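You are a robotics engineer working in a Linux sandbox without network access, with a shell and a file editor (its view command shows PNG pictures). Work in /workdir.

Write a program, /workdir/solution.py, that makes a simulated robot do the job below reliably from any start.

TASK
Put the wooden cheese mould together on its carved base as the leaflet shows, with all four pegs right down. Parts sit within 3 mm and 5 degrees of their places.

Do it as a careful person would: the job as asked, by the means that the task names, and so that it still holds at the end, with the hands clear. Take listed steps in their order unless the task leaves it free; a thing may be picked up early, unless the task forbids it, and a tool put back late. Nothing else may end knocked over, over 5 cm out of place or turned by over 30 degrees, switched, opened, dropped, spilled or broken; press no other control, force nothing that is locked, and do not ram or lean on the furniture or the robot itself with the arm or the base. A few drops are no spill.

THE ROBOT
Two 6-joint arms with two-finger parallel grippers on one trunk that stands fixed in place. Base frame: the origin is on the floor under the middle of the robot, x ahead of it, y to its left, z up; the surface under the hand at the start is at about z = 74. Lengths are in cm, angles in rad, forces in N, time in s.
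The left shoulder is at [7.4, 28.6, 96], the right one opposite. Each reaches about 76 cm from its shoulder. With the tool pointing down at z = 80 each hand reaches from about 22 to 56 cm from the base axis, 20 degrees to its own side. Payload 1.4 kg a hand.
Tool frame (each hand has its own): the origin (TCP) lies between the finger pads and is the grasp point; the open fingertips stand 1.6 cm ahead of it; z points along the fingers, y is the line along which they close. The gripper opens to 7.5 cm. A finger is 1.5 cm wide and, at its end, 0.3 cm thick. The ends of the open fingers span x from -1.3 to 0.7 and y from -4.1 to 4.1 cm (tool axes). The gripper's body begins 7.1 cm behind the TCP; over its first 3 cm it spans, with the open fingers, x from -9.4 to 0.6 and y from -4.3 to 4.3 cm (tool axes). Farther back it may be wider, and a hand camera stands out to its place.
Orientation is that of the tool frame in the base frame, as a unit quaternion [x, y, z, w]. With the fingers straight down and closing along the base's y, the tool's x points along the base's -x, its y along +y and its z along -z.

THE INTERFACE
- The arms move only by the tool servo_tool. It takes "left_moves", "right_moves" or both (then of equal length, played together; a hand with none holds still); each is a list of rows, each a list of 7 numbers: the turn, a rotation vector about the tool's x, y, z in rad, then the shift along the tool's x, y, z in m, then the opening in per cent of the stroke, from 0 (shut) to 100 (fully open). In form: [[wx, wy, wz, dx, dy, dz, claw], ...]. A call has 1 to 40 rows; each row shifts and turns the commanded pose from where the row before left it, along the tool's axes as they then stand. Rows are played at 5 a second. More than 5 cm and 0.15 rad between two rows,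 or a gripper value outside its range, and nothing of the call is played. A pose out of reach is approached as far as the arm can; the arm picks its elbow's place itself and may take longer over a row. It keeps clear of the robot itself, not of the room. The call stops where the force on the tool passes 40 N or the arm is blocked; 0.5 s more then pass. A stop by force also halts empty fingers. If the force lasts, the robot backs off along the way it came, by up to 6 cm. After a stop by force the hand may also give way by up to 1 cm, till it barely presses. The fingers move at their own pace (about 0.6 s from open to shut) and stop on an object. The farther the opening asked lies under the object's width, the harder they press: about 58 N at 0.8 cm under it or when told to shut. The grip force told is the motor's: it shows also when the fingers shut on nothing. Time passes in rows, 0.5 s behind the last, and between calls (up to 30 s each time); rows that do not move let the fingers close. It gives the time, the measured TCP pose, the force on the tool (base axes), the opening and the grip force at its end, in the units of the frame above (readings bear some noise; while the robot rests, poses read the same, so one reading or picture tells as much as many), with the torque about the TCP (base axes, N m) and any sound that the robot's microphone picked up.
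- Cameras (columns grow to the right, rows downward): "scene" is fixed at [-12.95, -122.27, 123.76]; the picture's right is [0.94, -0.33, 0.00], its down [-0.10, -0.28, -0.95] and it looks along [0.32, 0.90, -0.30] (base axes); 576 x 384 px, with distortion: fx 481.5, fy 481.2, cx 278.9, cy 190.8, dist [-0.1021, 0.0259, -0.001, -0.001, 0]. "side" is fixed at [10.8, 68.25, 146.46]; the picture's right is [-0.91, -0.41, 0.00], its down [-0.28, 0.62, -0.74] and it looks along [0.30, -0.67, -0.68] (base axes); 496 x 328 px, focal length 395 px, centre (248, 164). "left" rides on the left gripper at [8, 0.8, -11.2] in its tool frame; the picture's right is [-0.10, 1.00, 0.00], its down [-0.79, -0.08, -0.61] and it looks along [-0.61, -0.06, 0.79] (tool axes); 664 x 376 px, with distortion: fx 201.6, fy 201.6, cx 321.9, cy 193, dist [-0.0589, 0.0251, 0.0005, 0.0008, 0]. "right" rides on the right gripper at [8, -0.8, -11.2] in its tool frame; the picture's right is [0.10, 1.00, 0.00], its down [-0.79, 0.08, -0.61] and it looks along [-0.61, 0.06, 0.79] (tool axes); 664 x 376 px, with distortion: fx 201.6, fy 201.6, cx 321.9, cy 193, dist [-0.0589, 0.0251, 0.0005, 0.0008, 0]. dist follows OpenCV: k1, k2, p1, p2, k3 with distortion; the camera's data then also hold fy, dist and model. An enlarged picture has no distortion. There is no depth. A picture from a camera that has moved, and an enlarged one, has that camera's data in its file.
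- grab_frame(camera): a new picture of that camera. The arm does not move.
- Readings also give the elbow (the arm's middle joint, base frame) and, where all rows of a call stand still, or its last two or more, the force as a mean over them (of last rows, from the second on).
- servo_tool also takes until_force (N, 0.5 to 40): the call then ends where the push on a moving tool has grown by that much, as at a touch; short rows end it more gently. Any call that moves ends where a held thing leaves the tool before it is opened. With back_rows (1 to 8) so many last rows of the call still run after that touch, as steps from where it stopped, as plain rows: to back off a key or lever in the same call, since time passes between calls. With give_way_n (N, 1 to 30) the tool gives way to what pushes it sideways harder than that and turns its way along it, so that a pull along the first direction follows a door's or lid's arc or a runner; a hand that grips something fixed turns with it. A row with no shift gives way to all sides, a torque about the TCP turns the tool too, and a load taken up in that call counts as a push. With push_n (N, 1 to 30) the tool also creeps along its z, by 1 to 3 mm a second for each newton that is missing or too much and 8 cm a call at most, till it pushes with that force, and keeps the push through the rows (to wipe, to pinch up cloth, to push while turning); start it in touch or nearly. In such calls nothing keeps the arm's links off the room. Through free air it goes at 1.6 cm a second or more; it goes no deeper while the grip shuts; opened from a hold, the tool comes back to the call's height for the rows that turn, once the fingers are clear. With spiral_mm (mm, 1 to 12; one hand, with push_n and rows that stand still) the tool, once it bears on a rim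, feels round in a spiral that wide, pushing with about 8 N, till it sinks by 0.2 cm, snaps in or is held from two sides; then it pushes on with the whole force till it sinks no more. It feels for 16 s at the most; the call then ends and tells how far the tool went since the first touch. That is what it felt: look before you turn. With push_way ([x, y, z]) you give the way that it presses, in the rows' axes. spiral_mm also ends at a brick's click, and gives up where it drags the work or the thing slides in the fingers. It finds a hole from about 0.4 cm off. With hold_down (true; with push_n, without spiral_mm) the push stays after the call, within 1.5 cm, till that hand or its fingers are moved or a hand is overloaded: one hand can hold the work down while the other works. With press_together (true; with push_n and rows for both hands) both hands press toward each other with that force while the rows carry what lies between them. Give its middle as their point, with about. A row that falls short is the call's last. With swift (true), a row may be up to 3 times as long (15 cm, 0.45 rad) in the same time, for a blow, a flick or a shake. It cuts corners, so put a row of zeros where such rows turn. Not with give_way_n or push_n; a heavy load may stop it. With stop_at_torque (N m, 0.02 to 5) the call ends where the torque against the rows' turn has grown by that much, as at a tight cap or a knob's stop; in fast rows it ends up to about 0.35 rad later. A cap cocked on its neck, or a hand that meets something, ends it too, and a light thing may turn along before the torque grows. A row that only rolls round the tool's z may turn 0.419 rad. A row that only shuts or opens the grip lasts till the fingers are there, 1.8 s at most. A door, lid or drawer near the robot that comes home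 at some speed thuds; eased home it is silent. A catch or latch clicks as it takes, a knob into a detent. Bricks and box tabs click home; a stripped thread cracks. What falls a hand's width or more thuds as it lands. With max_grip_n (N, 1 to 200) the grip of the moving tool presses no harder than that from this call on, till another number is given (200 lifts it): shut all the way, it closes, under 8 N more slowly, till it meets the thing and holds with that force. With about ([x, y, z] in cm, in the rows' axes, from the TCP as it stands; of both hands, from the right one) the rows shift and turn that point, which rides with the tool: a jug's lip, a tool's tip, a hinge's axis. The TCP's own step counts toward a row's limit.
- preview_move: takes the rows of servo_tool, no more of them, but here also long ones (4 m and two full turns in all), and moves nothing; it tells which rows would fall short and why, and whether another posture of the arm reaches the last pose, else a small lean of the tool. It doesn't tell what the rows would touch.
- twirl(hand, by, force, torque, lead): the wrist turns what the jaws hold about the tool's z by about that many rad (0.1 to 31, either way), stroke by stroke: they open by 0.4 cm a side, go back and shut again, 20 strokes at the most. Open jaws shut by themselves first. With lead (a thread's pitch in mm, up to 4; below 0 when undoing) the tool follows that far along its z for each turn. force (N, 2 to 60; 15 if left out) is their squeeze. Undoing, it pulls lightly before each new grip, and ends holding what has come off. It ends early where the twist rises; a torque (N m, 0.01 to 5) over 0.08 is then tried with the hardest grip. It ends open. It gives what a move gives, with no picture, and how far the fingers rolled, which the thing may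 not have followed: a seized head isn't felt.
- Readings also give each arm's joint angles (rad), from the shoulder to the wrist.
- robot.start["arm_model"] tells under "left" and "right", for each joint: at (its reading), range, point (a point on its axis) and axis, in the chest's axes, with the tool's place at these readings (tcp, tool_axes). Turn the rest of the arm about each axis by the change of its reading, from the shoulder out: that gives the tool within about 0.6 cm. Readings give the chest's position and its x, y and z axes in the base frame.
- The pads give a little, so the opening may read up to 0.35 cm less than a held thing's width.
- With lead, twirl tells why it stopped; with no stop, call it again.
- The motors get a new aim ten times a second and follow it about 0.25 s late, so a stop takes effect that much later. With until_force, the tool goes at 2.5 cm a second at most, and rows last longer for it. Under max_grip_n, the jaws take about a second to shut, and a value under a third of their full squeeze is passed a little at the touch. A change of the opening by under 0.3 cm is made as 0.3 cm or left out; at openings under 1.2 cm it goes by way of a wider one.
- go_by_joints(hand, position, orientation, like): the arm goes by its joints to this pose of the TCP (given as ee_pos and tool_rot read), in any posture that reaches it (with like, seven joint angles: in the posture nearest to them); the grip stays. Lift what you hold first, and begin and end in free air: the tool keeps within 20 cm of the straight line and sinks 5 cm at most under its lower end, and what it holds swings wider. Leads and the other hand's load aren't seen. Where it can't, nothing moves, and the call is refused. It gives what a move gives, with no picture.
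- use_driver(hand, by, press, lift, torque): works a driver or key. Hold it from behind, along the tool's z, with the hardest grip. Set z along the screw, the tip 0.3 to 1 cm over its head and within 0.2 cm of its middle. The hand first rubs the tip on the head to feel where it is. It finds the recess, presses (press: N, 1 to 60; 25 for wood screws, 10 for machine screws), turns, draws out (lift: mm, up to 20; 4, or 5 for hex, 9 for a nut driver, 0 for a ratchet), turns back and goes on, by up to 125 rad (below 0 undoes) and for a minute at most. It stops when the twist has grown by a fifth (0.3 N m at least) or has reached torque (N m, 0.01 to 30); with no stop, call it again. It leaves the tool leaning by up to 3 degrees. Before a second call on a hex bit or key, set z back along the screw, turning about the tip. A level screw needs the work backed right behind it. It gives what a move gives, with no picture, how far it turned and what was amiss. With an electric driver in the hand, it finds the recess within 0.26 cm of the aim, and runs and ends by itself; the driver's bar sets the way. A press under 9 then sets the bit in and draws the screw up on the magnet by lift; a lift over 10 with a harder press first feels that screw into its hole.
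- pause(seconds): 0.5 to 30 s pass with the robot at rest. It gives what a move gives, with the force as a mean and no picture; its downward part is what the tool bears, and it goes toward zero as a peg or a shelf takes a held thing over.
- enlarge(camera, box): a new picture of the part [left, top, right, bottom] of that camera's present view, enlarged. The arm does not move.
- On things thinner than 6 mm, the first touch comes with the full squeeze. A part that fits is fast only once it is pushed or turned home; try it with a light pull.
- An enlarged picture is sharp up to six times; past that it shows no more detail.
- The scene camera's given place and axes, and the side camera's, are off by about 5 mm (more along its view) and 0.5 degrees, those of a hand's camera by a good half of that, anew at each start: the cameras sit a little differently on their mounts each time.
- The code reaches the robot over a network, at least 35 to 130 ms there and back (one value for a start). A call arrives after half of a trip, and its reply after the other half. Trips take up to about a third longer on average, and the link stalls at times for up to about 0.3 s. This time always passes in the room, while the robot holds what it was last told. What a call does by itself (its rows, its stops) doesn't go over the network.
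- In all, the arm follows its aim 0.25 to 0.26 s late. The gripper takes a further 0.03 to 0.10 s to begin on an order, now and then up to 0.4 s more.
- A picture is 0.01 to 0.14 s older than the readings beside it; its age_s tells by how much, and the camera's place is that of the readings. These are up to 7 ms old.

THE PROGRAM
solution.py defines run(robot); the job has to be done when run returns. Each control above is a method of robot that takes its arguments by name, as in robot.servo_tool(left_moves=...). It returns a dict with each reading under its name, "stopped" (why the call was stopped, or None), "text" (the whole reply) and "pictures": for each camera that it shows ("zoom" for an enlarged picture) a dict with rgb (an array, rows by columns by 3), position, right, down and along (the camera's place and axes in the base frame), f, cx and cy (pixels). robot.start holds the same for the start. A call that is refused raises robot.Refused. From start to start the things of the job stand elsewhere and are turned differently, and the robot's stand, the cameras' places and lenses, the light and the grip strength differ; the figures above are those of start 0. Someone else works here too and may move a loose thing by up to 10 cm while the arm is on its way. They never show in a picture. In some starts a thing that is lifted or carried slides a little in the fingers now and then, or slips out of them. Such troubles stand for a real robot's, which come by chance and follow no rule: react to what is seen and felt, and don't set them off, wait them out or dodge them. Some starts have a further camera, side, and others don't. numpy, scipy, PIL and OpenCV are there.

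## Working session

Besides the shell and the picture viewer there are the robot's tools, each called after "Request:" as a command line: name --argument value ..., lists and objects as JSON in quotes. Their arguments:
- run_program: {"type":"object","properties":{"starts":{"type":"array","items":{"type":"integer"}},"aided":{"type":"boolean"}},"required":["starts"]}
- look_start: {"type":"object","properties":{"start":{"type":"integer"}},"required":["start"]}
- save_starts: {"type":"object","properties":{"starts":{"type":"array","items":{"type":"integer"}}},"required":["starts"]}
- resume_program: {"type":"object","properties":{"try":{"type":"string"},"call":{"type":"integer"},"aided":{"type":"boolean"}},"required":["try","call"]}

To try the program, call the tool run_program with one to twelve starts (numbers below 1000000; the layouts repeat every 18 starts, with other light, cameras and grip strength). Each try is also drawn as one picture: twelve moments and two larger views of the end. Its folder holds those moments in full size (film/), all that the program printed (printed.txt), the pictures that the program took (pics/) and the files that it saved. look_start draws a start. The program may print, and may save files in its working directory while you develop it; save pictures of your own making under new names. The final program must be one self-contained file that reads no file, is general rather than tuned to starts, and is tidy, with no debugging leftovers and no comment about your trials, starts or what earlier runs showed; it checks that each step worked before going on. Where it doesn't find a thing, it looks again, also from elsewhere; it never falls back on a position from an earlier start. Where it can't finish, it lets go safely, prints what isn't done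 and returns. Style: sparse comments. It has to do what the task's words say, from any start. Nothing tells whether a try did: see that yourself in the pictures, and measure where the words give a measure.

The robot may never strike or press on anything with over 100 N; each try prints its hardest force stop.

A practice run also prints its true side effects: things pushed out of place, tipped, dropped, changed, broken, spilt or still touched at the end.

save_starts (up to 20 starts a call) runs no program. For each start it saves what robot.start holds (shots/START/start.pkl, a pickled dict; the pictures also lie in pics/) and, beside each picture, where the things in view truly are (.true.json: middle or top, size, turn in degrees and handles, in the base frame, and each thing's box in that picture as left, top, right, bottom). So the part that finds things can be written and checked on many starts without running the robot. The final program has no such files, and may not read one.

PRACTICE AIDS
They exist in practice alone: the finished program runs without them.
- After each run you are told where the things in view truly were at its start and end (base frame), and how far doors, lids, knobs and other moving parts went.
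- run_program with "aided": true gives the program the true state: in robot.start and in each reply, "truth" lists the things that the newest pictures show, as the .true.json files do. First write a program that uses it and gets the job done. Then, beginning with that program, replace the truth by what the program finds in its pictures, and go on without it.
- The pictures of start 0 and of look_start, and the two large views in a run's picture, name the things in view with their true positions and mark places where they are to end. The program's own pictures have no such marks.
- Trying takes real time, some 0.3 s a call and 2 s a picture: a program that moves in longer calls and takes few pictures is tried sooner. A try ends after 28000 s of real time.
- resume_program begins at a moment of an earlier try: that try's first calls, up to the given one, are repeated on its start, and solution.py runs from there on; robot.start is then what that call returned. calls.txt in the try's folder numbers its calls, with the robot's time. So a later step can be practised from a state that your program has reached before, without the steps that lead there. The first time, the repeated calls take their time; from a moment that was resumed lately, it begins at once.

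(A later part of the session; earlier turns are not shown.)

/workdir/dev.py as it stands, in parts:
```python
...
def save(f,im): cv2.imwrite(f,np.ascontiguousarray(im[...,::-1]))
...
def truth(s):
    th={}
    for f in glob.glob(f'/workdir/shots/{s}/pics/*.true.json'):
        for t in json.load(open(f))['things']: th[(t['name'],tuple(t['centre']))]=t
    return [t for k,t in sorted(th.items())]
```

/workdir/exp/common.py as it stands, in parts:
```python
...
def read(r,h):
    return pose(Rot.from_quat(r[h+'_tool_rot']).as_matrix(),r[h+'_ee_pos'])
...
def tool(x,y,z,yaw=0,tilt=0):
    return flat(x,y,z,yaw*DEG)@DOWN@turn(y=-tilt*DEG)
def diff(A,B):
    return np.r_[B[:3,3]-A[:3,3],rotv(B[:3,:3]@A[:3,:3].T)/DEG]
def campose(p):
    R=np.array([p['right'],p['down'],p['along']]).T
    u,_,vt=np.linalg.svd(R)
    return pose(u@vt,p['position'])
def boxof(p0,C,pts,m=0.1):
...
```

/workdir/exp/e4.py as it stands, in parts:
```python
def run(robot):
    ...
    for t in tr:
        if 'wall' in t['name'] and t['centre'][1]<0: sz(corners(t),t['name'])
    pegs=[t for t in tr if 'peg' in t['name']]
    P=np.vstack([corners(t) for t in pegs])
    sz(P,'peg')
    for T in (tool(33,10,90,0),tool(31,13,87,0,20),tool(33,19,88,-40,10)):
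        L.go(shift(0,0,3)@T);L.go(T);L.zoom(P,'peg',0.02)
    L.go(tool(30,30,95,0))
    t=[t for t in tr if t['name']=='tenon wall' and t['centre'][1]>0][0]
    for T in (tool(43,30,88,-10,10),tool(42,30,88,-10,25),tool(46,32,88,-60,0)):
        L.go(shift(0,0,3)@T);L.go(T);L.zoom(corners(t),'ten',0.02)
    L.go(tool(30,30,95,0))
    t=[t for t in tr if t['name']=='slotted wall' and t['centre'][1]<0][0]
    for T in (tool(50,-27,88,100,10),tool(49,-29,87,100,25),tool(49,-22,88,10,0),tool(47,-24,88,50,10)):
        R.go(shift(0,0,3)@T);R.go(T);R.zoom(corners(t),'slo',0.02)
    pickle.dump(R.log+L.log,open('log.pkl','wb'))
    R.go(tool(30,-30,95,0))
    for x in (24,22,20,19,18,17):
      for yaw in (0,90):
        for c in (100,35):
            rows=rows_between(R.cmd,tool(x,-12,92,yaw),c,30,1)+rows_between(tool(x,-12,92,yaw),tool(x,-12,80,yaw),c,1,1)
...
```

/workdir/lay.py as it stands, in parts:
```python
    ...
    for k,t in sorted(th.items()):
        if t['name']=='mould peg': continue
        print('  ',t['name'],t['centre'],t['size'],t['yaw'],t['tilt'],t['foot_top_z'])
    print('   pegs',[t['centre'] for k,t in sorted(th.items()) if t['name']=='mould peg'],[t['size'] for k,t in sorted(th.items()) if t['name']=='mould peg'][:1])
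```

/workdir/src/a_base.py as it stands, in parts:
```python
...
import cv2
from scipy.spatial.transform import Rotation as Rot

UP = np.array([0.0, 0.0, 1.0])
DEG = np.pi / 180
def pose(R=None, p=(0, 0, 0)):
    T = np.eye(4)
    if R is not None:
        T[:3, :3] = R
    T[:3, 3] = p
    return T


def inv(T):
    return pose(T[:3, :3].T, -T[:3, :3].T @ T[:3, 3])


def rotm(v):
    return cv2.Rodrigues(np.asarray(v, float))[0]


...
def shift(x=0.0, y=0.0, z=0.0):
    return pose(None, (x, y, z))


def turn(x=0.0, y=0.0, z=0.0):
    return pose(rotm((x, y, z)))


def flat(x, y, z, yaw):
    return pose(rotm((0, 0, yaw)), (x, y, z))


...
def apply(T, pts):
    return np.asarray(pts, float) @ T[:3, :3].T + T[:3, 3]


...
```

View /workdir/v/a.png

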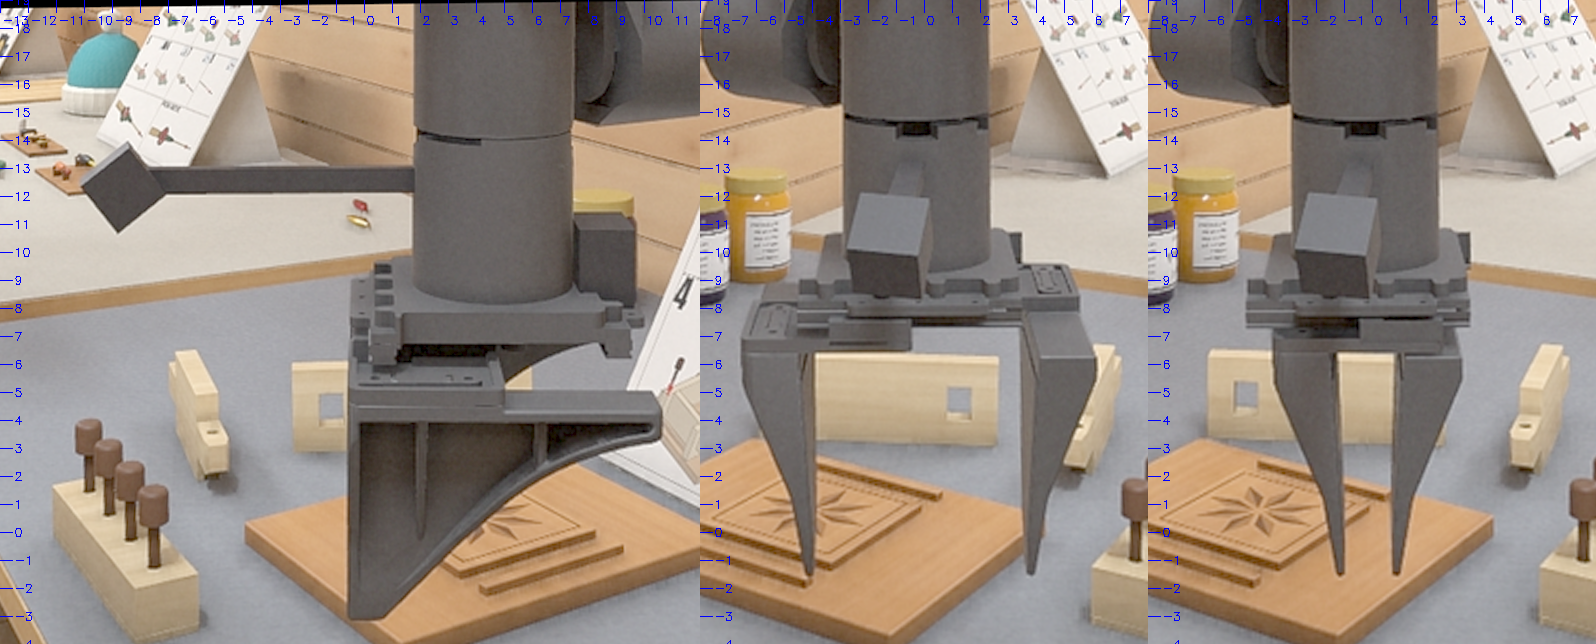

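View /workdir/v/b.png

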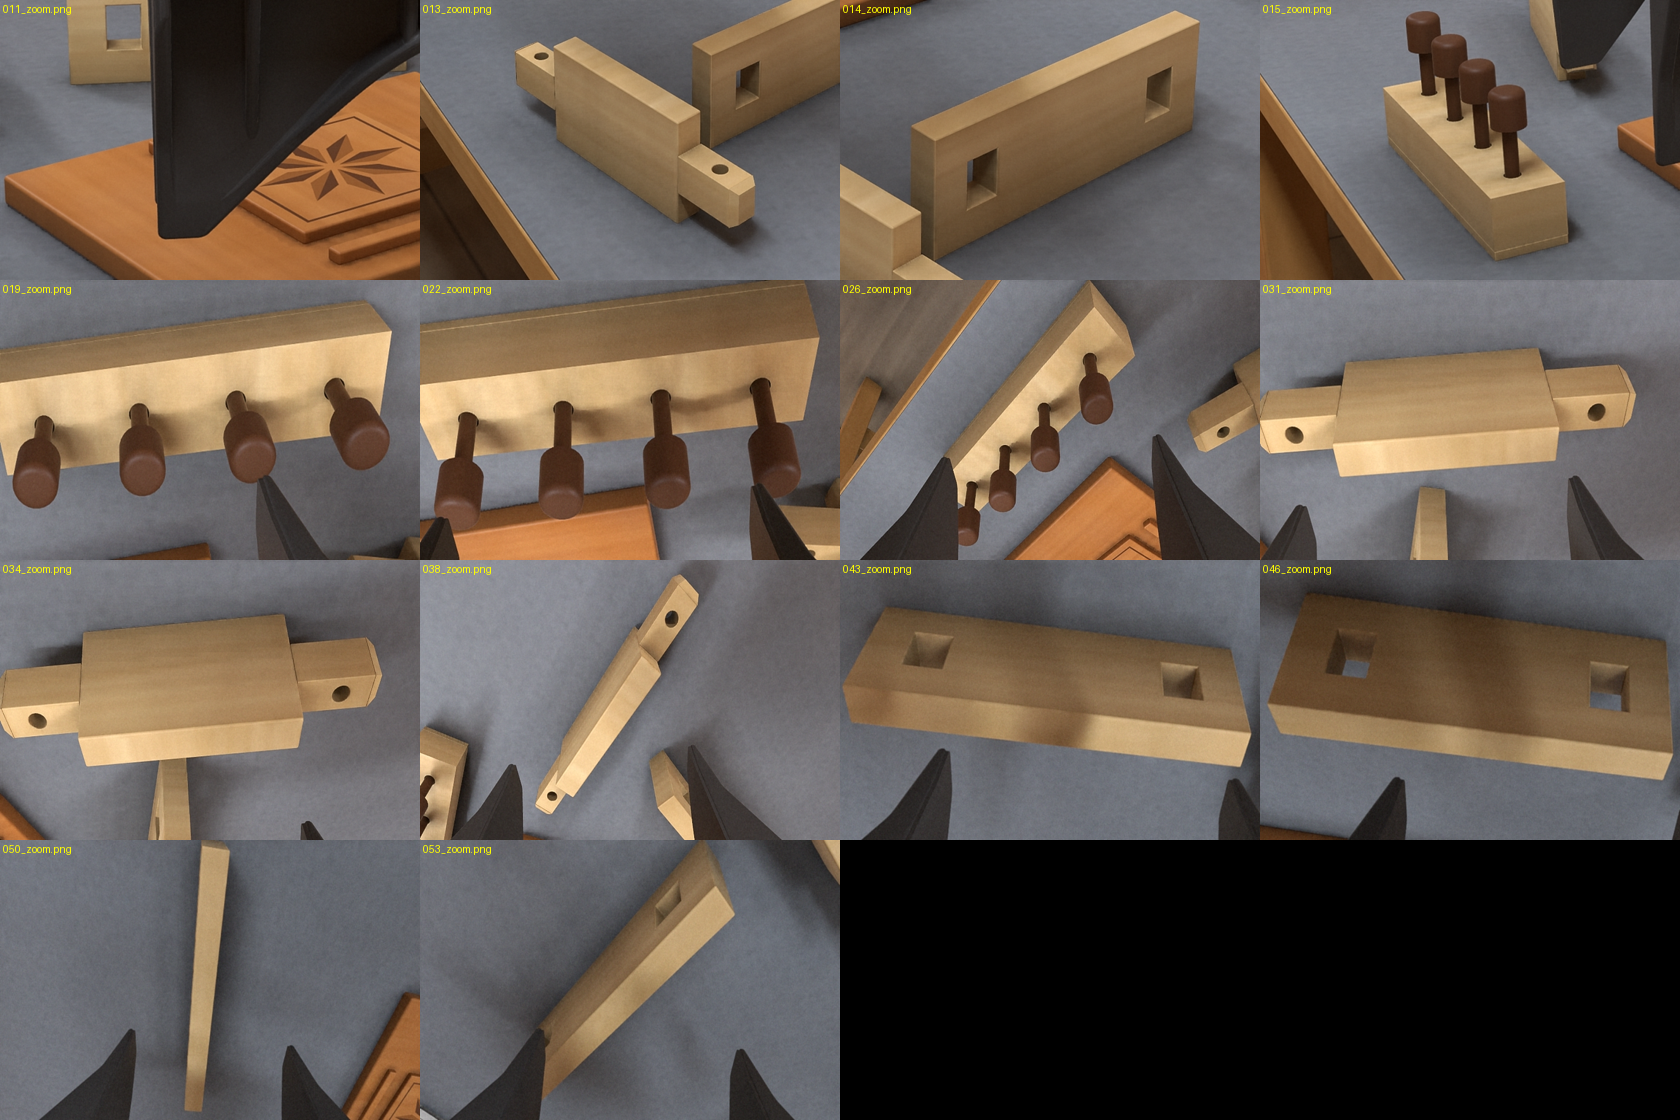

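```bash
cd /workdir; sed -i 's/^from scipy.spatial.transform import Rotation as Rot/from scipy.spatial import ConvexHull\nfrom scipy.spatial.transform import Rotation as Rot/' src/a_base.py
cat > src/b_shapes.py <<'EOF'


# ---------------------------------------------------------------- shapes (cm)

TABLE_Z = 74.0
DECK, RIDGE = 1.5, 0.5
HALF, WALL_H, THICK = 5.0, 6.0, 1.6
GROOVE_Y, HOLE_X, TENON_TOP = 5.9, 7.4, 4.2
PEG_LEN, PEG_SHAFT = 7.0, 5.0
G = dict(deck=1.5, ridge=0.5, plate_x=5.0, plate_y=5.0, rail_in=6.8, rail_out=7.6, rail_x=5.0, frame=4.35,
         tip=3.95, root=0.4, mid=2.05, wide=0.62, body=5.0, t_lo=1.8, t_hi=4.2, t_y=0.8, ch_x=8.5, ch=0.3,
         hole=7.4, hole_r=0.42, s_in=4.95, s_out=6.85, s_lo=1.65, s_hi=4.35, shaft_r=0.35, shaft=5.0,
         head_r=0.85, round=0.3, bhole=0.45)

GREY, PALE, ORANGE, BROWN, BLACK = range(5)
TINT = np.array([[0.0, 0.0], [0.16, 0.42], [0.5, 0.6], [0.5, 0.28], [0.03, 0.03]])


class Solid:
    """A convex piece: its planes, and its edges with the two planes that meet in each."""

    def __init__(self, pts):
        self.pts = np.asarray(pts, float)
        hull = ConvexHull(self.pts)
        _, first, face = np.unique(hull.equations.round(4) + 0.0, axis=0, return_index=True, return_inverse=True)
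        face = face.ravel()
        self.planes = hull.equations[first]
        self.edges = np.array([[*np.delete(tri, k), face[i], face[j]]
                               for i, tri in enumerate(hull.simplices)
                               for k, j in enumerate(hull.neighbors[i]) if j > i and face[i] != face[j]])


class Shape:
    """Convex pieces, and marks on them: segments (from, to) that are dark to their left, or thin dark lines."""

    def __init__(self, colour, pieces, marks=(), lines=()):
        self.colour = colour
        self.solids = [Solid(p) for p in pieces]
        self.marks = np.array(marks, float).reshape(-1, 2, 3)
        self.lines = np.array(lines, float).reshape(-1, 2, 3)
        self.pts = np.vstack([s.pts for s in self.solids])


def box(xs, ys, zs):
    return np.array([[x, y, z] for x in xs for y in ys for z in zs], float)


def ring(r, z, x=0.0, n=20):
    a = np.arange(n) * 2 * np.pi / n
    return np.c_[x + r * np.cos(a), r * np.sin(a), np.full(n, z)]


def loop(pts):
    return list(zip(pts, np.roll(pts, -1, axis=0)))


def base_shape(g=G):
    d, top = g['deck'], g['deck'] + g['ridge']
    pieces = [box((-11.5, 11.5), (-9, 9), (0, d)), box((-g['plate_x'], g['plate_x']), (-g['plate_y'], g['plate_y']), (d, top))]
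    pieces += [box((-g['rail_x'], g['rail_x']), (s * g['rail_in'], s * g['rail_out']), (d, top)) for s in (-1, 1)]
    petal = np.array([[g['root'], 0, top], [g['mid'], -g['wide'], top], [g['tip'], 0, top], [g['mid'], g['wide'], top]])
    star = [e for k in range(8) for e in loop(apply(turn(z=k * np.pi / 4), petal))]
    frame = loop(np.array([[1, 1, 0], [-1, 1, 0], [-1, -1, 0], [1, -1, 0]]) * g['frame'] + top * UP)
    return Shape(ORANGE, pieces, star, frame)


def tenon_shape(g=G):
    pieces, holes = [box((-g['body'], g['body']), (-0.8, 0.8), (0, WALL_H))], []
    for s in (-1, 1):
        y, c = g['t_y'], g['ch']
        pieces.append(np.vstack([box((s * g['body'], s * g['ch_x']), (-y, y), (g['t_lo'], g['t_hi'])),
                                 box((s * 9,), (c - y, y - c), (g['t_lo'] + c, g['t_hi'] - c))]))
        holes += loop(ring(g['hole_r'], g['t_hi'], s * g['hole']))
    return Shape(PALE, pieces, holes)


def slotted_shape(g=G):
    y, z = (-0.8, 0.8), (g['s_lo'], g['s_hi'])
    pieces = [box((-8.6, 8.6), y, (0, z[0])), box((-8.6, 8.6), y, (z[1], WALL_H)), box((-g['s_in'], g['s_in']), y, z)]
    return Shape(PALE, pieces + [box((s * g['s_out'], s * 8.6), y, z) for s in (-1, 1)])


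def peg_shape(g=G):
    r, e, z = g['head_r'], g['round'], g['shaft']
    head = [ring(r - e + e * np.cos(a), h + s * e * np.sin(a))
            for h, s in ((z + e, -1), (PEG_LEN - e, 1)) for a in np.arange(5) * np.pi / 8]
    return Shape(BROWN, [np.vstack([ring(g['shaft_r'], 0), ring(g['shaft_r'], z)]), np.vstack(head)])


def block_shape(g=G):
    return Shape(PALE, [box((-8, 8), (-1.8, 1.8), (0, 3.2))])


# A finger in the tool frame: height behind the TCP, back edge, thickness.
FINGER = np.array([[-1.6, -0.55, 0.28], [1.5, -3.3, 0.8], [3.5, -5.9, 1.5], [4.7, -9.5, 1.95], [5.5, -9.5, 2.2], [6.4, -9.5, 2.2]])


def finger_shape(side):
    cuts = [box((0.62, back), (0, side * thick), (-h,)) for h, back, thick in FINGER]
    return Shape(BLACK, [np.vstack(pair) for pair in zip(cuts, cuts[1:])])


BASE, TENON, SLOTTED, PEG, BLOCK = base_shape(), tenon_shape(), slotted_shape(), peg_shape(), block_shape()
FINGERS = {s: finger_shape(s) for s in (-1, 1)}
PALM = Shape(BLACK, [box((-9.5, 0.8), (-4.4, 4.4), (-9.2, -6.2)), box((-7.4, -1.4), (-3, 3), (-20, -9.2))])
EOF
cat > src/c_fit.py <<'EOF'


# ---------------------------------------------------------------- fitting shapes to pictures

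class View:
    """An undistorted picture with its camera."""

    def __init__(self, pic):
        R = np.array([pic['right'], pic['down'], pic['along']], float).T
        u, _, vt = np.linalg.svd(R)
        self.C = pose(u @ vt, pic['position'])
        self.f, self.c = float(pic['f']), np.array([pic['cx'], pic['cy']], float)
        rgb = np.ascontiguousarray(pic['rgb'][..., :3])
        self.size = np.array(rgb.shape[1::-1])
        self.K = np.array([[self.f, 0, self.c[0]], [0, pic.get('fy', self.f), self.c[1]], [0, 0, 1]])
        self.dist = np.array(pic.get('dist', np.zeros(5)), float)
        if self.dist.any():
            ideal = np.array([[self.f, 0, self.c[0]], [0, self.f, self.c[1]], [0, 0, 1]])
            maps = cv2.initUndistortRectifyMap(self.K, self.dist, None, ideal, tuple(map(int, self.size)), cv2.CV_32FC1)
            rgb = cv2.remap(rgb, *maps, cv2.INTER_LINEAR, borderMode=cv2.BORDER_REPLICATE)
        self.rgb = rgb
        self.soft = cv2.GaussianBlur(rgb.astype(np.float32), (0, 0), 0.8)

    def project(self, X):
        return X[..., :2] / np.maximum(X[..., 2:], 0.5) * self.f + self.c

    def rays(self, uv):
        return np.concatenate([(uv - self.c) / self.f, np.ones(uv.shape[:-1] + (1,))], axis=-1)

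    def inside(self, uv, margin=0):
        return ((uv > margin) & (uv < self.size - 1 - margin)).all(axis=-1)

    def sample(self, uv):
        uv = uv.astype(np.float32)
        return cv2.remap(self.soft, uv[..., 0], uv[..., 1], cv2.INTER_LINEAR, borderMode=cv2.BORDER_REPLICATE)


class Item:
    """A shape in a fit. Its pose is in the world, or in the camera if it rides along.
    slack (shift, turn; in its own axes, about pivot) is how far the fit may move it."""

    def __init__(self, shape, T, slack=0.0, rides=False, used=True, pivot=(0, 0, 0)):
        self.shape, self.T, self.rides, self.used = shape, T.copy(), rides, used
        self.slack = np.maximum(np.ones(6) * slack, 1e-4)
        self.pivot = shift(*pivot)
        self.seen = self.found = 0
        self.spread = self.slack

    @property
    def share(self):
        return self.found / max(self.seen, 1)


def tint(rgb):
    v = np.log(rgb + 6.0)
    return np.stack([v[..., 0] - v[..., 1], v[..., 1] - v[..., 2]], axis=-1)


def cast(rays, items, poses, grow=0.0):
    """Depth, item number and face normal of what each ray from the camera meets first."""
    depth, who, normal = np.full(len(rays), 1e3), np.full(len(rays), -1), np.zeros((len(rays), 3))
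    unit = rays / np.linalg.norm(rays, axis=1, keepdims=True)
    for k, (item, T) in enumerate(zip(items, poses)):
        for solid in item.shape.solids:
            pts = apply(T, solid.pts)
            mid = pts.mean(0)
            reach = np.linalg.norm(pts - mid, axis=1).max() + 2 * grow
            near = np.flatnonzero(mid @ mid - np.maximum(unit @ mid, 0) ** 2 < reach ** 2)
            if not len(near):
                continue
            n = solid.planes[:, :3] @ T[:3, :3].T
            slope = rays[near] @ n.T
            slope[np.abs(slope) < 1e-9] = 1e-9
            t = (n @ T[:3, 3] - solid.planes[:, 3] + grow) / slope
            entries = np.where(slope < 0, t, -1e9)
            enter, leave = entries.max(1), np.where(slope > 0, t, 1e9).min(1)
            hit = (enter < leave) & (enter > 0.5) & (enter < depth[near])
            i = near[hit]
            depth[i], who[i], normal[i] = enter[hit], k, n[entries.argmax(1)[hit]]
    return depth, who, normal


EDGE, MARK, LINE = range(3)


def segments(shape, eye):
    """The shape's segments that can show from eye (in its frame), and their kinds."""
    segs, kinds = [], []
    for solid in shape.solids:
        front = solid.planes[:, :3] @ eye + solid.planes[:, 3] > 0
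        a, b = solid.edges[:, 2], solid.edges[:, 3]
        sharp = (solid.planes[a, :3] * solid.planes[b, :3]).sum(1) < 0.88
        segs.append(solid.pts[solid.edges[(front[a] != front[b]) | (front[a] & sharp), :2]])
        kinds += [EDGE] * len(segs[-1])
    for flat_segs, kind in ((shape.marks, MARK), (shape.lines, LINE)):
        segs.append(flat_segs[flat_segs[:, 0, 2] < eye[2] - 1])
        kinds += [kind] * len(segs[-1])
    return np.vstack(segs), np.array(kinds)


def outline(view, items, poses, pitch=6.0):
    """Points along the visible edges: place in their item, item, pixel, normal, kind, step in tint, weight."""
    parts = []
    for k, (item, T) in enumerate(zip(items, poses)):
        if not item.used:
            continue
        segs, kinds = segments(item.shape, inv(T)[:3, 3])
        ends = apply(T, segs)
        span = np.diff(view.project(ends), axis=1)[:, 0]
        length = np.linalg.norm(span, axis=1)
        count = np.where((ends[..., 2].min(1) > 1) & (length > 0.5), np.minimum(np.ceil(length / pitch), 150), 0).astype(int)
        i = np.repeat(np.arange(len(segs)), count)
        t = (np.arange(len(i)) - np.repeat(np.cumsum(count) - count, count) + 0.5) / count[i]
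        X = segs[i, 0] + t[:, None] * (segs[i, 1] - segs[i, 0])
        n = span[i, ::-1] * (1, -1) / length[i, None]
        parts.append((X, np.full(len(i), k), apply(T, X), n, kinds[i], np.minimum(length[i] / count[i] / pitch, 1)))
    X, own, Xc, n, kind, weight = map(np.concatenate, zip(*parts))
    uv = view.project(Xc)
    keep = view.inside(uv, 4)
    X, own, Xc, n, kind, weight, uv = (v[keep] for v in (X, own, Xc, n, kind, weight, uv))
    rays = view.rays(np.vstack([uv, uv - 1.5 * n, uv + 1.5 * n]))
    depth, who, normal = (v.reshape(3, len(uv), *v.shape[1:]) for v in cast(rays, items, poses))
    colour = np.array([item.shape.colour for item in items] + [GREY])[who]
    gap = ((rays.reshape(3, -1, 3)[2] * depth[2, :, None] - rays.reshape(3, -1, 3)[1] * depth[1, :, None]) * normal[1]).sum(1)
    smooth = ((normal[1] * normal[2]).sum(1) > 0.88) & (np.abs(gap) < 0.2) & (colour[1] == colour[2])
    keep = (depth[0] > Xc[:, 2] - 0.12) & ((who[1] == own) | (who[2] == own)) & ((kind != EDGE) | ~smooth)
    gripper = [k for k, item in enumerate(items) if item.shape.colour == BLACK]
    if gripper:
        hidden = cast(rays[:len(uv)], [items[k] for k in gripper], [poses[k] for k in gripper], 0.15)[0] < Xc[:, 2]
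        keep &= ~hidden | np.isin(own, gripper)
    step = TINT[colour[2]] - TINT[colour[1]]
    dark = (colour[2] >= BROWN).astype(int) - (colour[1] >= BROWN)
    return tuple(v[keep] for v in (X, own, uv, n, kind, step, dark, weight))


def edge_candidates(view, uv, n, kind, step, dark, window):
    """Offsets along each normal at which the picture has an edge, and how well each suits (0 to 1)."""
    s = np.arange(-window - 4, window + 5)
    line = uv[:, None] + s[None, :, None] * n[:, None]
    along = n[:, None, ::-1] * (1, -1)
    rgb = sum(view.sample(line + k * along) for k in (-1.5, 0, 1.5)) / 3
    lum = np.log(rgb.mean(2) + 12)
    slope = np.linalg.norm(rgb[:, 4:-2] - rgb[:, 2:-4], axis=2)
    trough = (lum[:, :-6] + lum[:, 6:]) / 2 - lum[:, 3:-3]
    peaks = np.where((kind == LINE)[:, None], trough, slope)
    a, b, c = peaks[:, :-2], peaks[:, 1:-1], peaks[:, 2:]
    offset = s[4:-4] + np.clip(0.5 * (a - c) / np.minimum(a - 2 * b + c, -1e-6), -0.5, 0.5)
    rise = lum[:, 6:-2] - lum[:, 2:-6]
    hue = tint(rgb)
    change = hue[:, 7:-1] - hue[:, 1:-7]
    size = np.linalg.norm(step, axis=1)[:, None]
    match = (change * step[:, None]).sum(2) / np.maximum(size, 0.1) ** 2
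    suit = np.where(size > 0.1, (match - 0.12) / 0.35, 0.5 * (np.abs(rise) - 0.02) / 0.1)
    suit = np.clip(suit, 0, np.where(size > 0.1, 1, 0.5))
    suit = np.where((dark != 0)[:, None], np.maximum(suit, np.clip((-rise * dark[:, None] - 0.05) / 0.3, 0, 0.8)), suit)
    suit = np.where((kind == MARK)[:, None], np.clip((-rise - 0.03) / 0.12, 0, 1), suit)
    thin = np.minimum(lum[:, 1:-7], lum[:, 7:-1]) - lum[:, 4:-4]
    suit = np.where((kind == LINE)[:, None], np.clip((thin - 0.02) / 0.08, 0, 1), suit)
    strongest = cv2.dilate(b.astype(np.float32), np.ones((1, 7), np.uint8))
    suit = suit * ((b > a) & (b >= c)) * (b / np.maximum(strongest, 1e-6)) ** 2 * view.inside(line[:, 4:-4], 1)
    best = np.argsort(-suit, axis=1)[:, :6]
    return np.take_along_axis(offset, best, 1), np.take_along_axis(suit, best, 1)


def twist(v):
    return pose(rotm(v[3:]), v[:3])


def fit(view, C, items, slack, pivot, windows=(24, 12, 6, 4)):
    """Moves the camera C (by about slack, in the axes of the pose pivot) and the items till their edges
    lie on the picture's. Gives the camera's pose and how well it is known."""
    sigma = np.concatenate([np.maximum(np.ones(6) * slack, 1e-4)] + [item.slack for item in items])
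    x = np.zeros(len(sigma))
    rides = np.array([item.rides for item in items])
    eye = inv(C) @ pivot
    H = np.diag(sigma ** -2.0)

    def frames():
        world = eye @ twist(x[:6])
        own = [(np.eye(4) if item.rides else world @ inv(pivot)) @ item.T @ item.pivot @ twist(x[6 * k + 6:6 * k + 12])
               for k, item in enumerate(items)]
        return world, own, [F @ inv(item.pivot) for F, item in zip(own, items)]

    own, weight, good = np.zeros(0, int), np.zeros(0), np.zeros(0)
    for window in windows:
        X, own, uv, n, kind, step, dark, weight = outline(view, items, frames()[2])
        good = np.zeros(len(X))
        if len(X) < 8:
            break
        offset, suit = edge_candidates(view, uv, n, kind, step, dark, window)
        goal = (uv * n).sum(1)[:, None] + offset
        for width in np.geomspace(window / 2.5, max(window / 8, 0.8), 6):
            world, pivots, poses = frames()
            P = np.array(poses)[own]
            Xc = np.einsum('nij,nj->ni', P[:, :3, :3], X) + P[:, :3, 3]
            miss = goal - (view.project(Xc) * n).sum(1)[:, None]
            w = suit * np.exp(-0.5 * (miss / width) ** 2)
            total = w.sum(1)
            r = (w * miss).sum(1) / (total + 1e-9)
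            w = weight * total / (total + 0.15) * np.maximum(suit.max(1), 0.2) / (2.0 * width) ** 2
            grad = np.c_[n, -(n * Xc[:, :2]).sum(1) / Xc[:, 2]] * view.f / Xc[:, 2:]
            J = np.zeros((len(X), len(x)))
            for k, (F, rows) in enumerate([(world, ~rides[own])] + [(F, own == k) for k, F in enumerate(pivots)]):
                lever = np.cross(Xc[rows] - F[:3, 3], grad[rows])
                J[rows, 6 * k:6 * k + 6] = np.c_[grad[rows] @ F[:3, :3], lever @ F[:3, :3]]
            H = (J.T * w) @ J + np.diag(sigma ** -2.0)
            x += np.linalg.solve(H, J.T @ (w * r) - x / sigma ** 2)
            good = (suit * (np.abs(miss) < 1.6)).max(1) > 0.15
        weight = weight * np.where((kind == EDGE) & ~step.any(1), 0.3, 1)
    spread = np.sqrt(np.diag(np.linalg.inv(H)))
    for k, item in enumerate(items):
        item.T = item.T @ item.pivot @ twist(x[6 * k + 6:6 * k + 12]) @ inv(item.pivot)
        item.seen, item.found = weight[own == k].sum(), (weight * good)[own == k].sum()
        item.spread = spread[6 * k + 6:6 * k + 12]
    return pivot @ inv(eye @ twist(x[:6])), spread[:6]


def gripper_items(mount, gap, used=False):
    """The gripper as its own camera sees it; mount is the camera's pose in the tool."""
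    T = inv(mount)
    return [Item(FINGERS[s], T @ shift(y=s * gap / 2), rides=True, used=used) for s in (-1, 1)] + [
        Item(PALM, T, rides=True, used=False)]
EOF
cat >> dev.py <<'EOF'
for _f in ('b_shapes','c_fit'): exec(open(f'/workdir/src/{_f}.py').read())
def draw(view,C,items,scale=1):
    im=cv2.resize(view.rgb,None,fx=scale,fy=scale,interpolation=cv2.INTER_CUBIC)
    poses=[it.T if it.rides else inv(C)@it.T for it in items]
    X,own,uv,n,kind,step,dark,w=outline(view,items,poses)
    if len(X)<1: return im
    off,suit=edge_candidates(view,uv,n,kind,step,dark,4)
    good=(suit*(np.abs(off)<1.6)).max(1)>0.15
    for p,g in zip(uv,good): cv2.circle(im,tuple(np.round(((p+.5)*scale-.5)*8).astype(int)),8,(0,255,0) if g else (255,0,255),-1,cv2.LINE_AA,3)
    return im
def tile(ims,cols):
    ims=list(ims)
    while len(ims)%cols: ims.append(np.zeros_like(ims[0]))
    return np.vstack([np.hstack(ims[i:i+cols]) for i in range(0,len(ims),cols)])
def tpose(t):
    y=t['yaw']+(90 if t['name']=='slotted wall' else 0)
    return flat(t['centre'][0],t['centre'][1],t['foot_top_z'][0],y*DEG)
SH={'carved mould base':BASE,'tenon wall':TENON,'slotted wall':SLOTTED,'mould peg':PEG,'peg block':BLOCK}
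EOF
cat > t2.py <<'EOF'
from dev import *
import time
log=pickle.load(open('runs/004_start0/log.pkl','rb'))
tr=truth(0);ims=[]
for l in log[:8]:
    v=View(l['pic']);mount=inv(l['T'])@v.C
    items=[Item(BASE,tpose(tr[0]))]+gripper_items(mount,l['gap'])
    t0=time.time()
    C,sp=fit(v,v.C,items,[1,1,1,.05,.05,.05],l['T'],(40,24,12,6,4))
    Tt=C@inv(mount)
    print(diff(l['T'],Tt),'%.2f %d'%(items[0].share,items[0].seen),sp[:3]*10,sp[3:]/DEG,'%.2f'%(time.time()-t0),l['q'])
    ims.append(draw(v,C,items))
save('v/a.png',tile(ims[:6],2))
EOF
python3 t2.py
```

```text
[-0.4  -0.65  0.28  1.18  1.33 -1.24] 0.95 428 [0.44 0.68 0.24] [0.27 0.19 0.09] 0.09 [0.522, 0.703, 0.0, 1.255, 1.182, 1.562, 0.637]
[-0.38 -0.72  0.19  1.12  1.87 -1.25] 0.92 398 [0.33 0.48 0.23] [0.27 0.21 0.1 ] 0.08 [0.571, 0.661, 0.0, 1.539, 0.97, 1.564, 0.686]
[-0.54 -0.76 -0.09  0.72  1.94 -0.77] 0.87 469 [0.34 0.74 0.27] [0.26 0.14 0.07] 0.07 [0.677, 0.351, 0.0, 1.731, 0.895, 1.745, 0.778]
[-0.35 -0.93  0.01  1.65  1.77 -0.97] 0.92 589 [0.19 0.35 0.2 ] [0.13 0.1  0.07] 0.10 [0.548, 0.597, 0.0, 1.51, 1.021, 1.576, -0.899]
[-0.23 -1.28  0.1   1.59  1.92 -1.11] 0.93 579 [0.37 0.44 0.19] [0.15 0.14 0.06] 0.08 [0.609, 0.663, 0.0, 1.234, 1.227, 1.574, -0.846]
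[-0.06 -0.44 -0.02 -0.46  1.89 -1.22] 0.92 435 [0.32 0.38 0.3 ] [0.18 0.18 0.08] 0.06 [0.571, 0.74, 0.0, 1.33, 1.103, 1.573, 1.787]
[-0.63 -0.78  0.2   1.59  0.92 -1.31] 0.98 460 [0.85 0.94 0.29] [0.27 0.24 0.09] 0.06 [0.543, 0.829, 0.0, 0.775, 1.524, 1.574, 0.23]
[-0.49 -0.9  -0.13  2.12  1.22 -1.26] 0.95 319 [0.34 0.3  0.42] [0.23 0.3  0.11] 0.06 [0.55, 0.677, 0.0, 1.585, 0.911, 1.574, 0.054]
```

View /workdir/v/a.png

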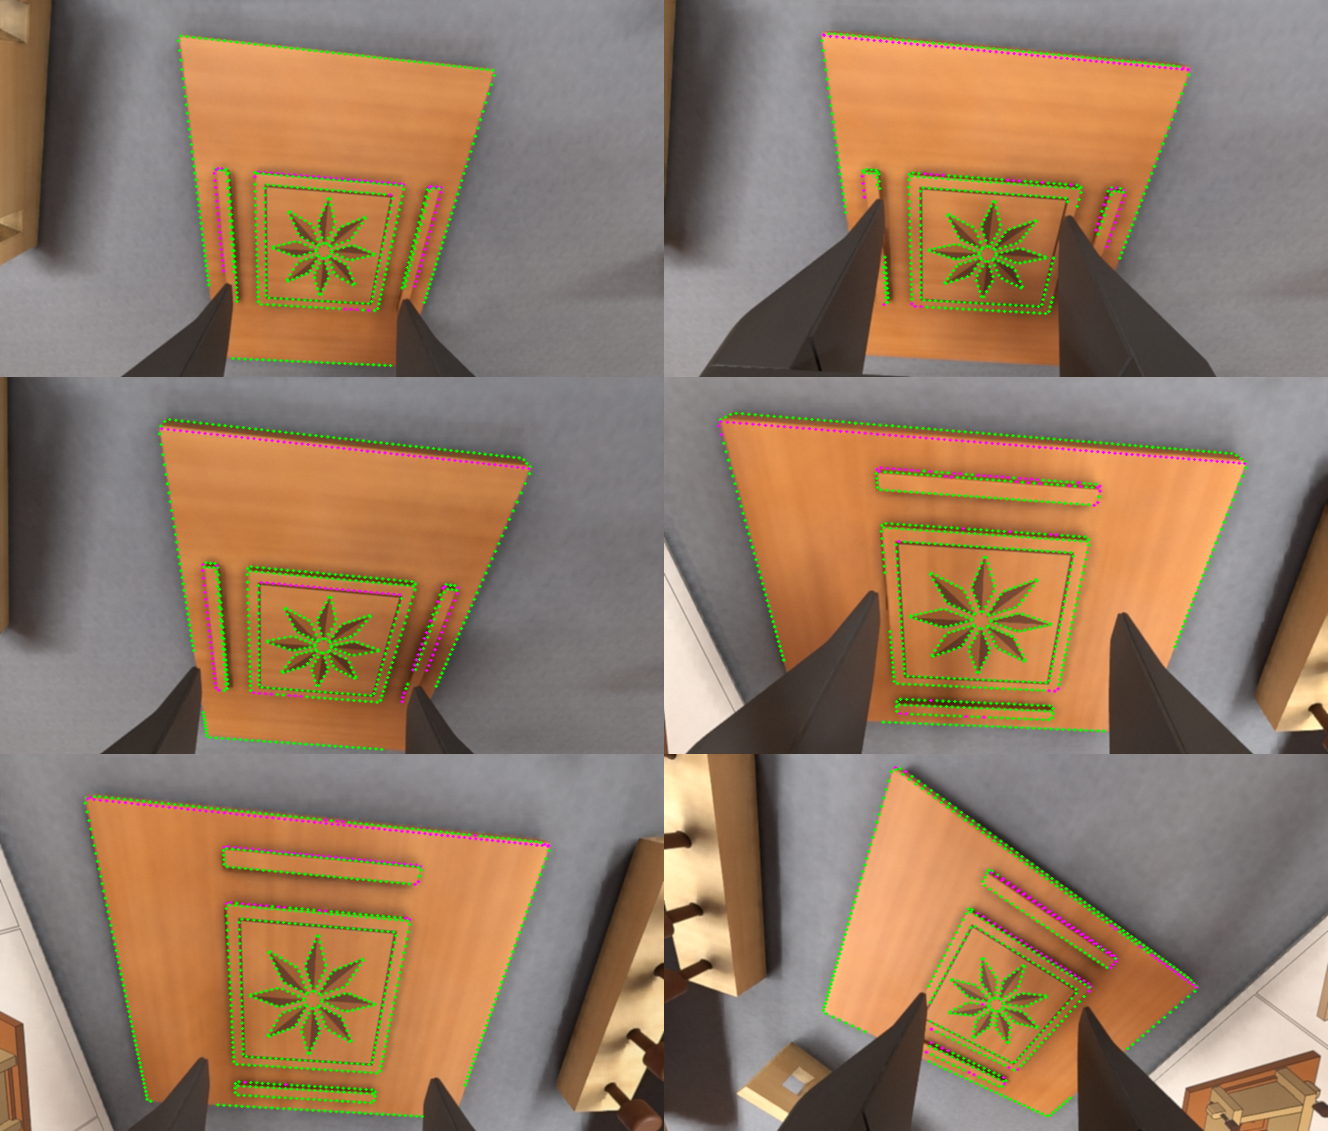

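```bash
cd /workdir; cat > t3.py <<'EOF'
from dev import *
import json
L4=pickle.load(open('runs/004_start0/log.pkl','rb'));L7=pickle.load(open('runs/007_start2/log.pkl','rb'))
def near(tr,name,xy): return min((t for t in tr if t['name']==name),key=lambda t:np.hypot(t['centre'][0]-xy[0],t['centre'][1]-xy[1]))
t0,t2=truth(0),truth(2)
sets={'base':(base_shape,['deck','plate_x','plate_y','rail_in','rail_out','rail_x','frame','tip','root','mid','wide'],[(l,t0[0],t0) for l in L4[:8]]),
'ten':(tenon_shape,['body','t_lo','t_hi','t_y','ch_x','ch','hole','hole_r'],[(L4[i],near(t0,'tenon wall',(30,-44)),t0) for i in (8,9,10)]+[(L7[4],near(t2,'tenon wall',(37,-24)),t2)]+[(l,near(t2,'tenon wall',(47,29)),t2) for l in L7[14:17]]),
'slo':(slotted_shape,['s_in','s_out','s_lo','s_hi'],[(L7[i],near(t2,'slotted wall',(51,-22)),t2) for i in (5,7,8,9,10)])}
g=dict(G);ims=[]
for name,(mk,keys,data) in sets.items():
    st=[[View(l['pic']),None,l,t,tr] for l,t,tr in data]
    for it in range(3):
        obs=[]
        for s in st:
            v,C,l,t,tr=s
            hand=np.linalg.norm(v.C[:3,3]-l['T'][:3,3])<20
            items=[Item(mk(g),tpose(t))]+(gripper_items(inv(l['T'])@v.C,l['gap']) if hand else [])
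            C,_=fit(v,v.C if C is None else C,items,[1,1,1,.05,.05,.05],items[0].T,(60,40,24,12,6,4) if C is None else (6,4));s[1]=C
            poses=[i.T if i.rides else inv(C)@i.T for i in items]
            X,own,uv,n,kind,step,dark,w=outline(v,items,poses,3)
            off,suit=edge_candidates(v,uv,n,kind,step,dark,5)
            sc=suit*np.exp(-.5*(off/2.5)**2);b=sc.argmax(1);ok=sc.max(1)>.2
            pt=uv+n*off[np.arange(len(b)),b][:,None]
            obs.append((v,poses[0],X[ok],pt[ok],n[ok],np.where(((kind==EDGE)&~step.any(1))[ok],.5,1)))
            if it==2: print(name,'%.2f'%items[0].share,end=' ');ims.append(draw(v,C,items))
        def disp(sh0,sh,X,eye):
            a=segments(sh0,eye)[0];b=segments(sh,eye)[0]
            V0=np.vstack([sh0.pts,sh0.marks.reshape(-1,3),sh0.lines.reshape(-1,3)]);V=np.vstack([sh.pts,sh.marks.reshape(-1,3),sh.lines.reshape(-1,3)])
            D=(V-V0)[np.linalg.norm(a[:,:,None]-V0,axis=3).argmin(2)]
            d=a[:,1]-a[:,0];t=np.clip(((X[:,None]-a[:,0])*d).sum(2)/(d*d).sum(1),0,1)
            i=np.linalg.norm(X[:,None]-a[:,0]-t[...,None]*d,axis=2).argmin(1);t=t[np.arange(len(X)),i][:,None]
            return D[i,0]*(1-t)+D[i,1]*t
        Ds=[np.array([disp(mk(g),mk({**g,k:g[k]+.01}),X,inv(T)[:3,3])*100 for k in keys]) for v,T,X,pt,n,w in obs]
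        def res(x):
            return np.concatenate([w*((v.project(apply(T@twist(x[len(keys)+6*j:][:6]),X+np.tensordot(x[:len(keys)],Ds[j],1)))-pt)*n).sum(1) for j,(v,T,X,pt,n,w) in enumerate(obs)])
        r=least_squares(res,np.zeros(len(keys)+6*len(obs)),loss='soft_l1',f_scale=.5)
        for k,d in zip(keys,r.x): g[k]+=d
        g['ridge']=2-g['deck']
    print('\n',{k:round(float(g[k]),3) for k in keys},np.median(abs(r.fun)))
save('v/a.png',tile([cv2.resize(i,(664,376)) for i in ims[8:]],3))
EOF
python3 t3.py
```

```text
base 0.92 base 0.90 base 0.83 base 0.80 base 0.93 base 0.93 base 0.99 base 0.96 
 {'deck': 2.047, 'plate_x': 4.964, 'plate_y': 4.981, 'rail_in': 6.788, 'rail_out': 7.502, 'rail_x': 4.955, 'frame': 4.305, 'tip': 3.967, 'root': 0.345, 'mid': 1.995, 'wide': 0.603} 0.30997176184409536
ten 0.91 ten 0.91 ten 0.97 ten 0.93 ten 0.99 ten 0.97 ten 0.99 
 {'body': 4.994, 't_lo': 1.906, 't_hi': 4.096, 't_y': 0.798, 'ch_x': 8.618, 'ch': 0.218, 'hole': 7.193, 'hole_r': 0.411} 0.15622186437814647
slo 0.93 slo 0.99 slo 0.99 slo 1.00 slo 0.95 
 {'s_in': 4.926, 's_out': 6.723, 's_lo': 1.753, 's_hi': 4.233} 0.11766780242847953
```

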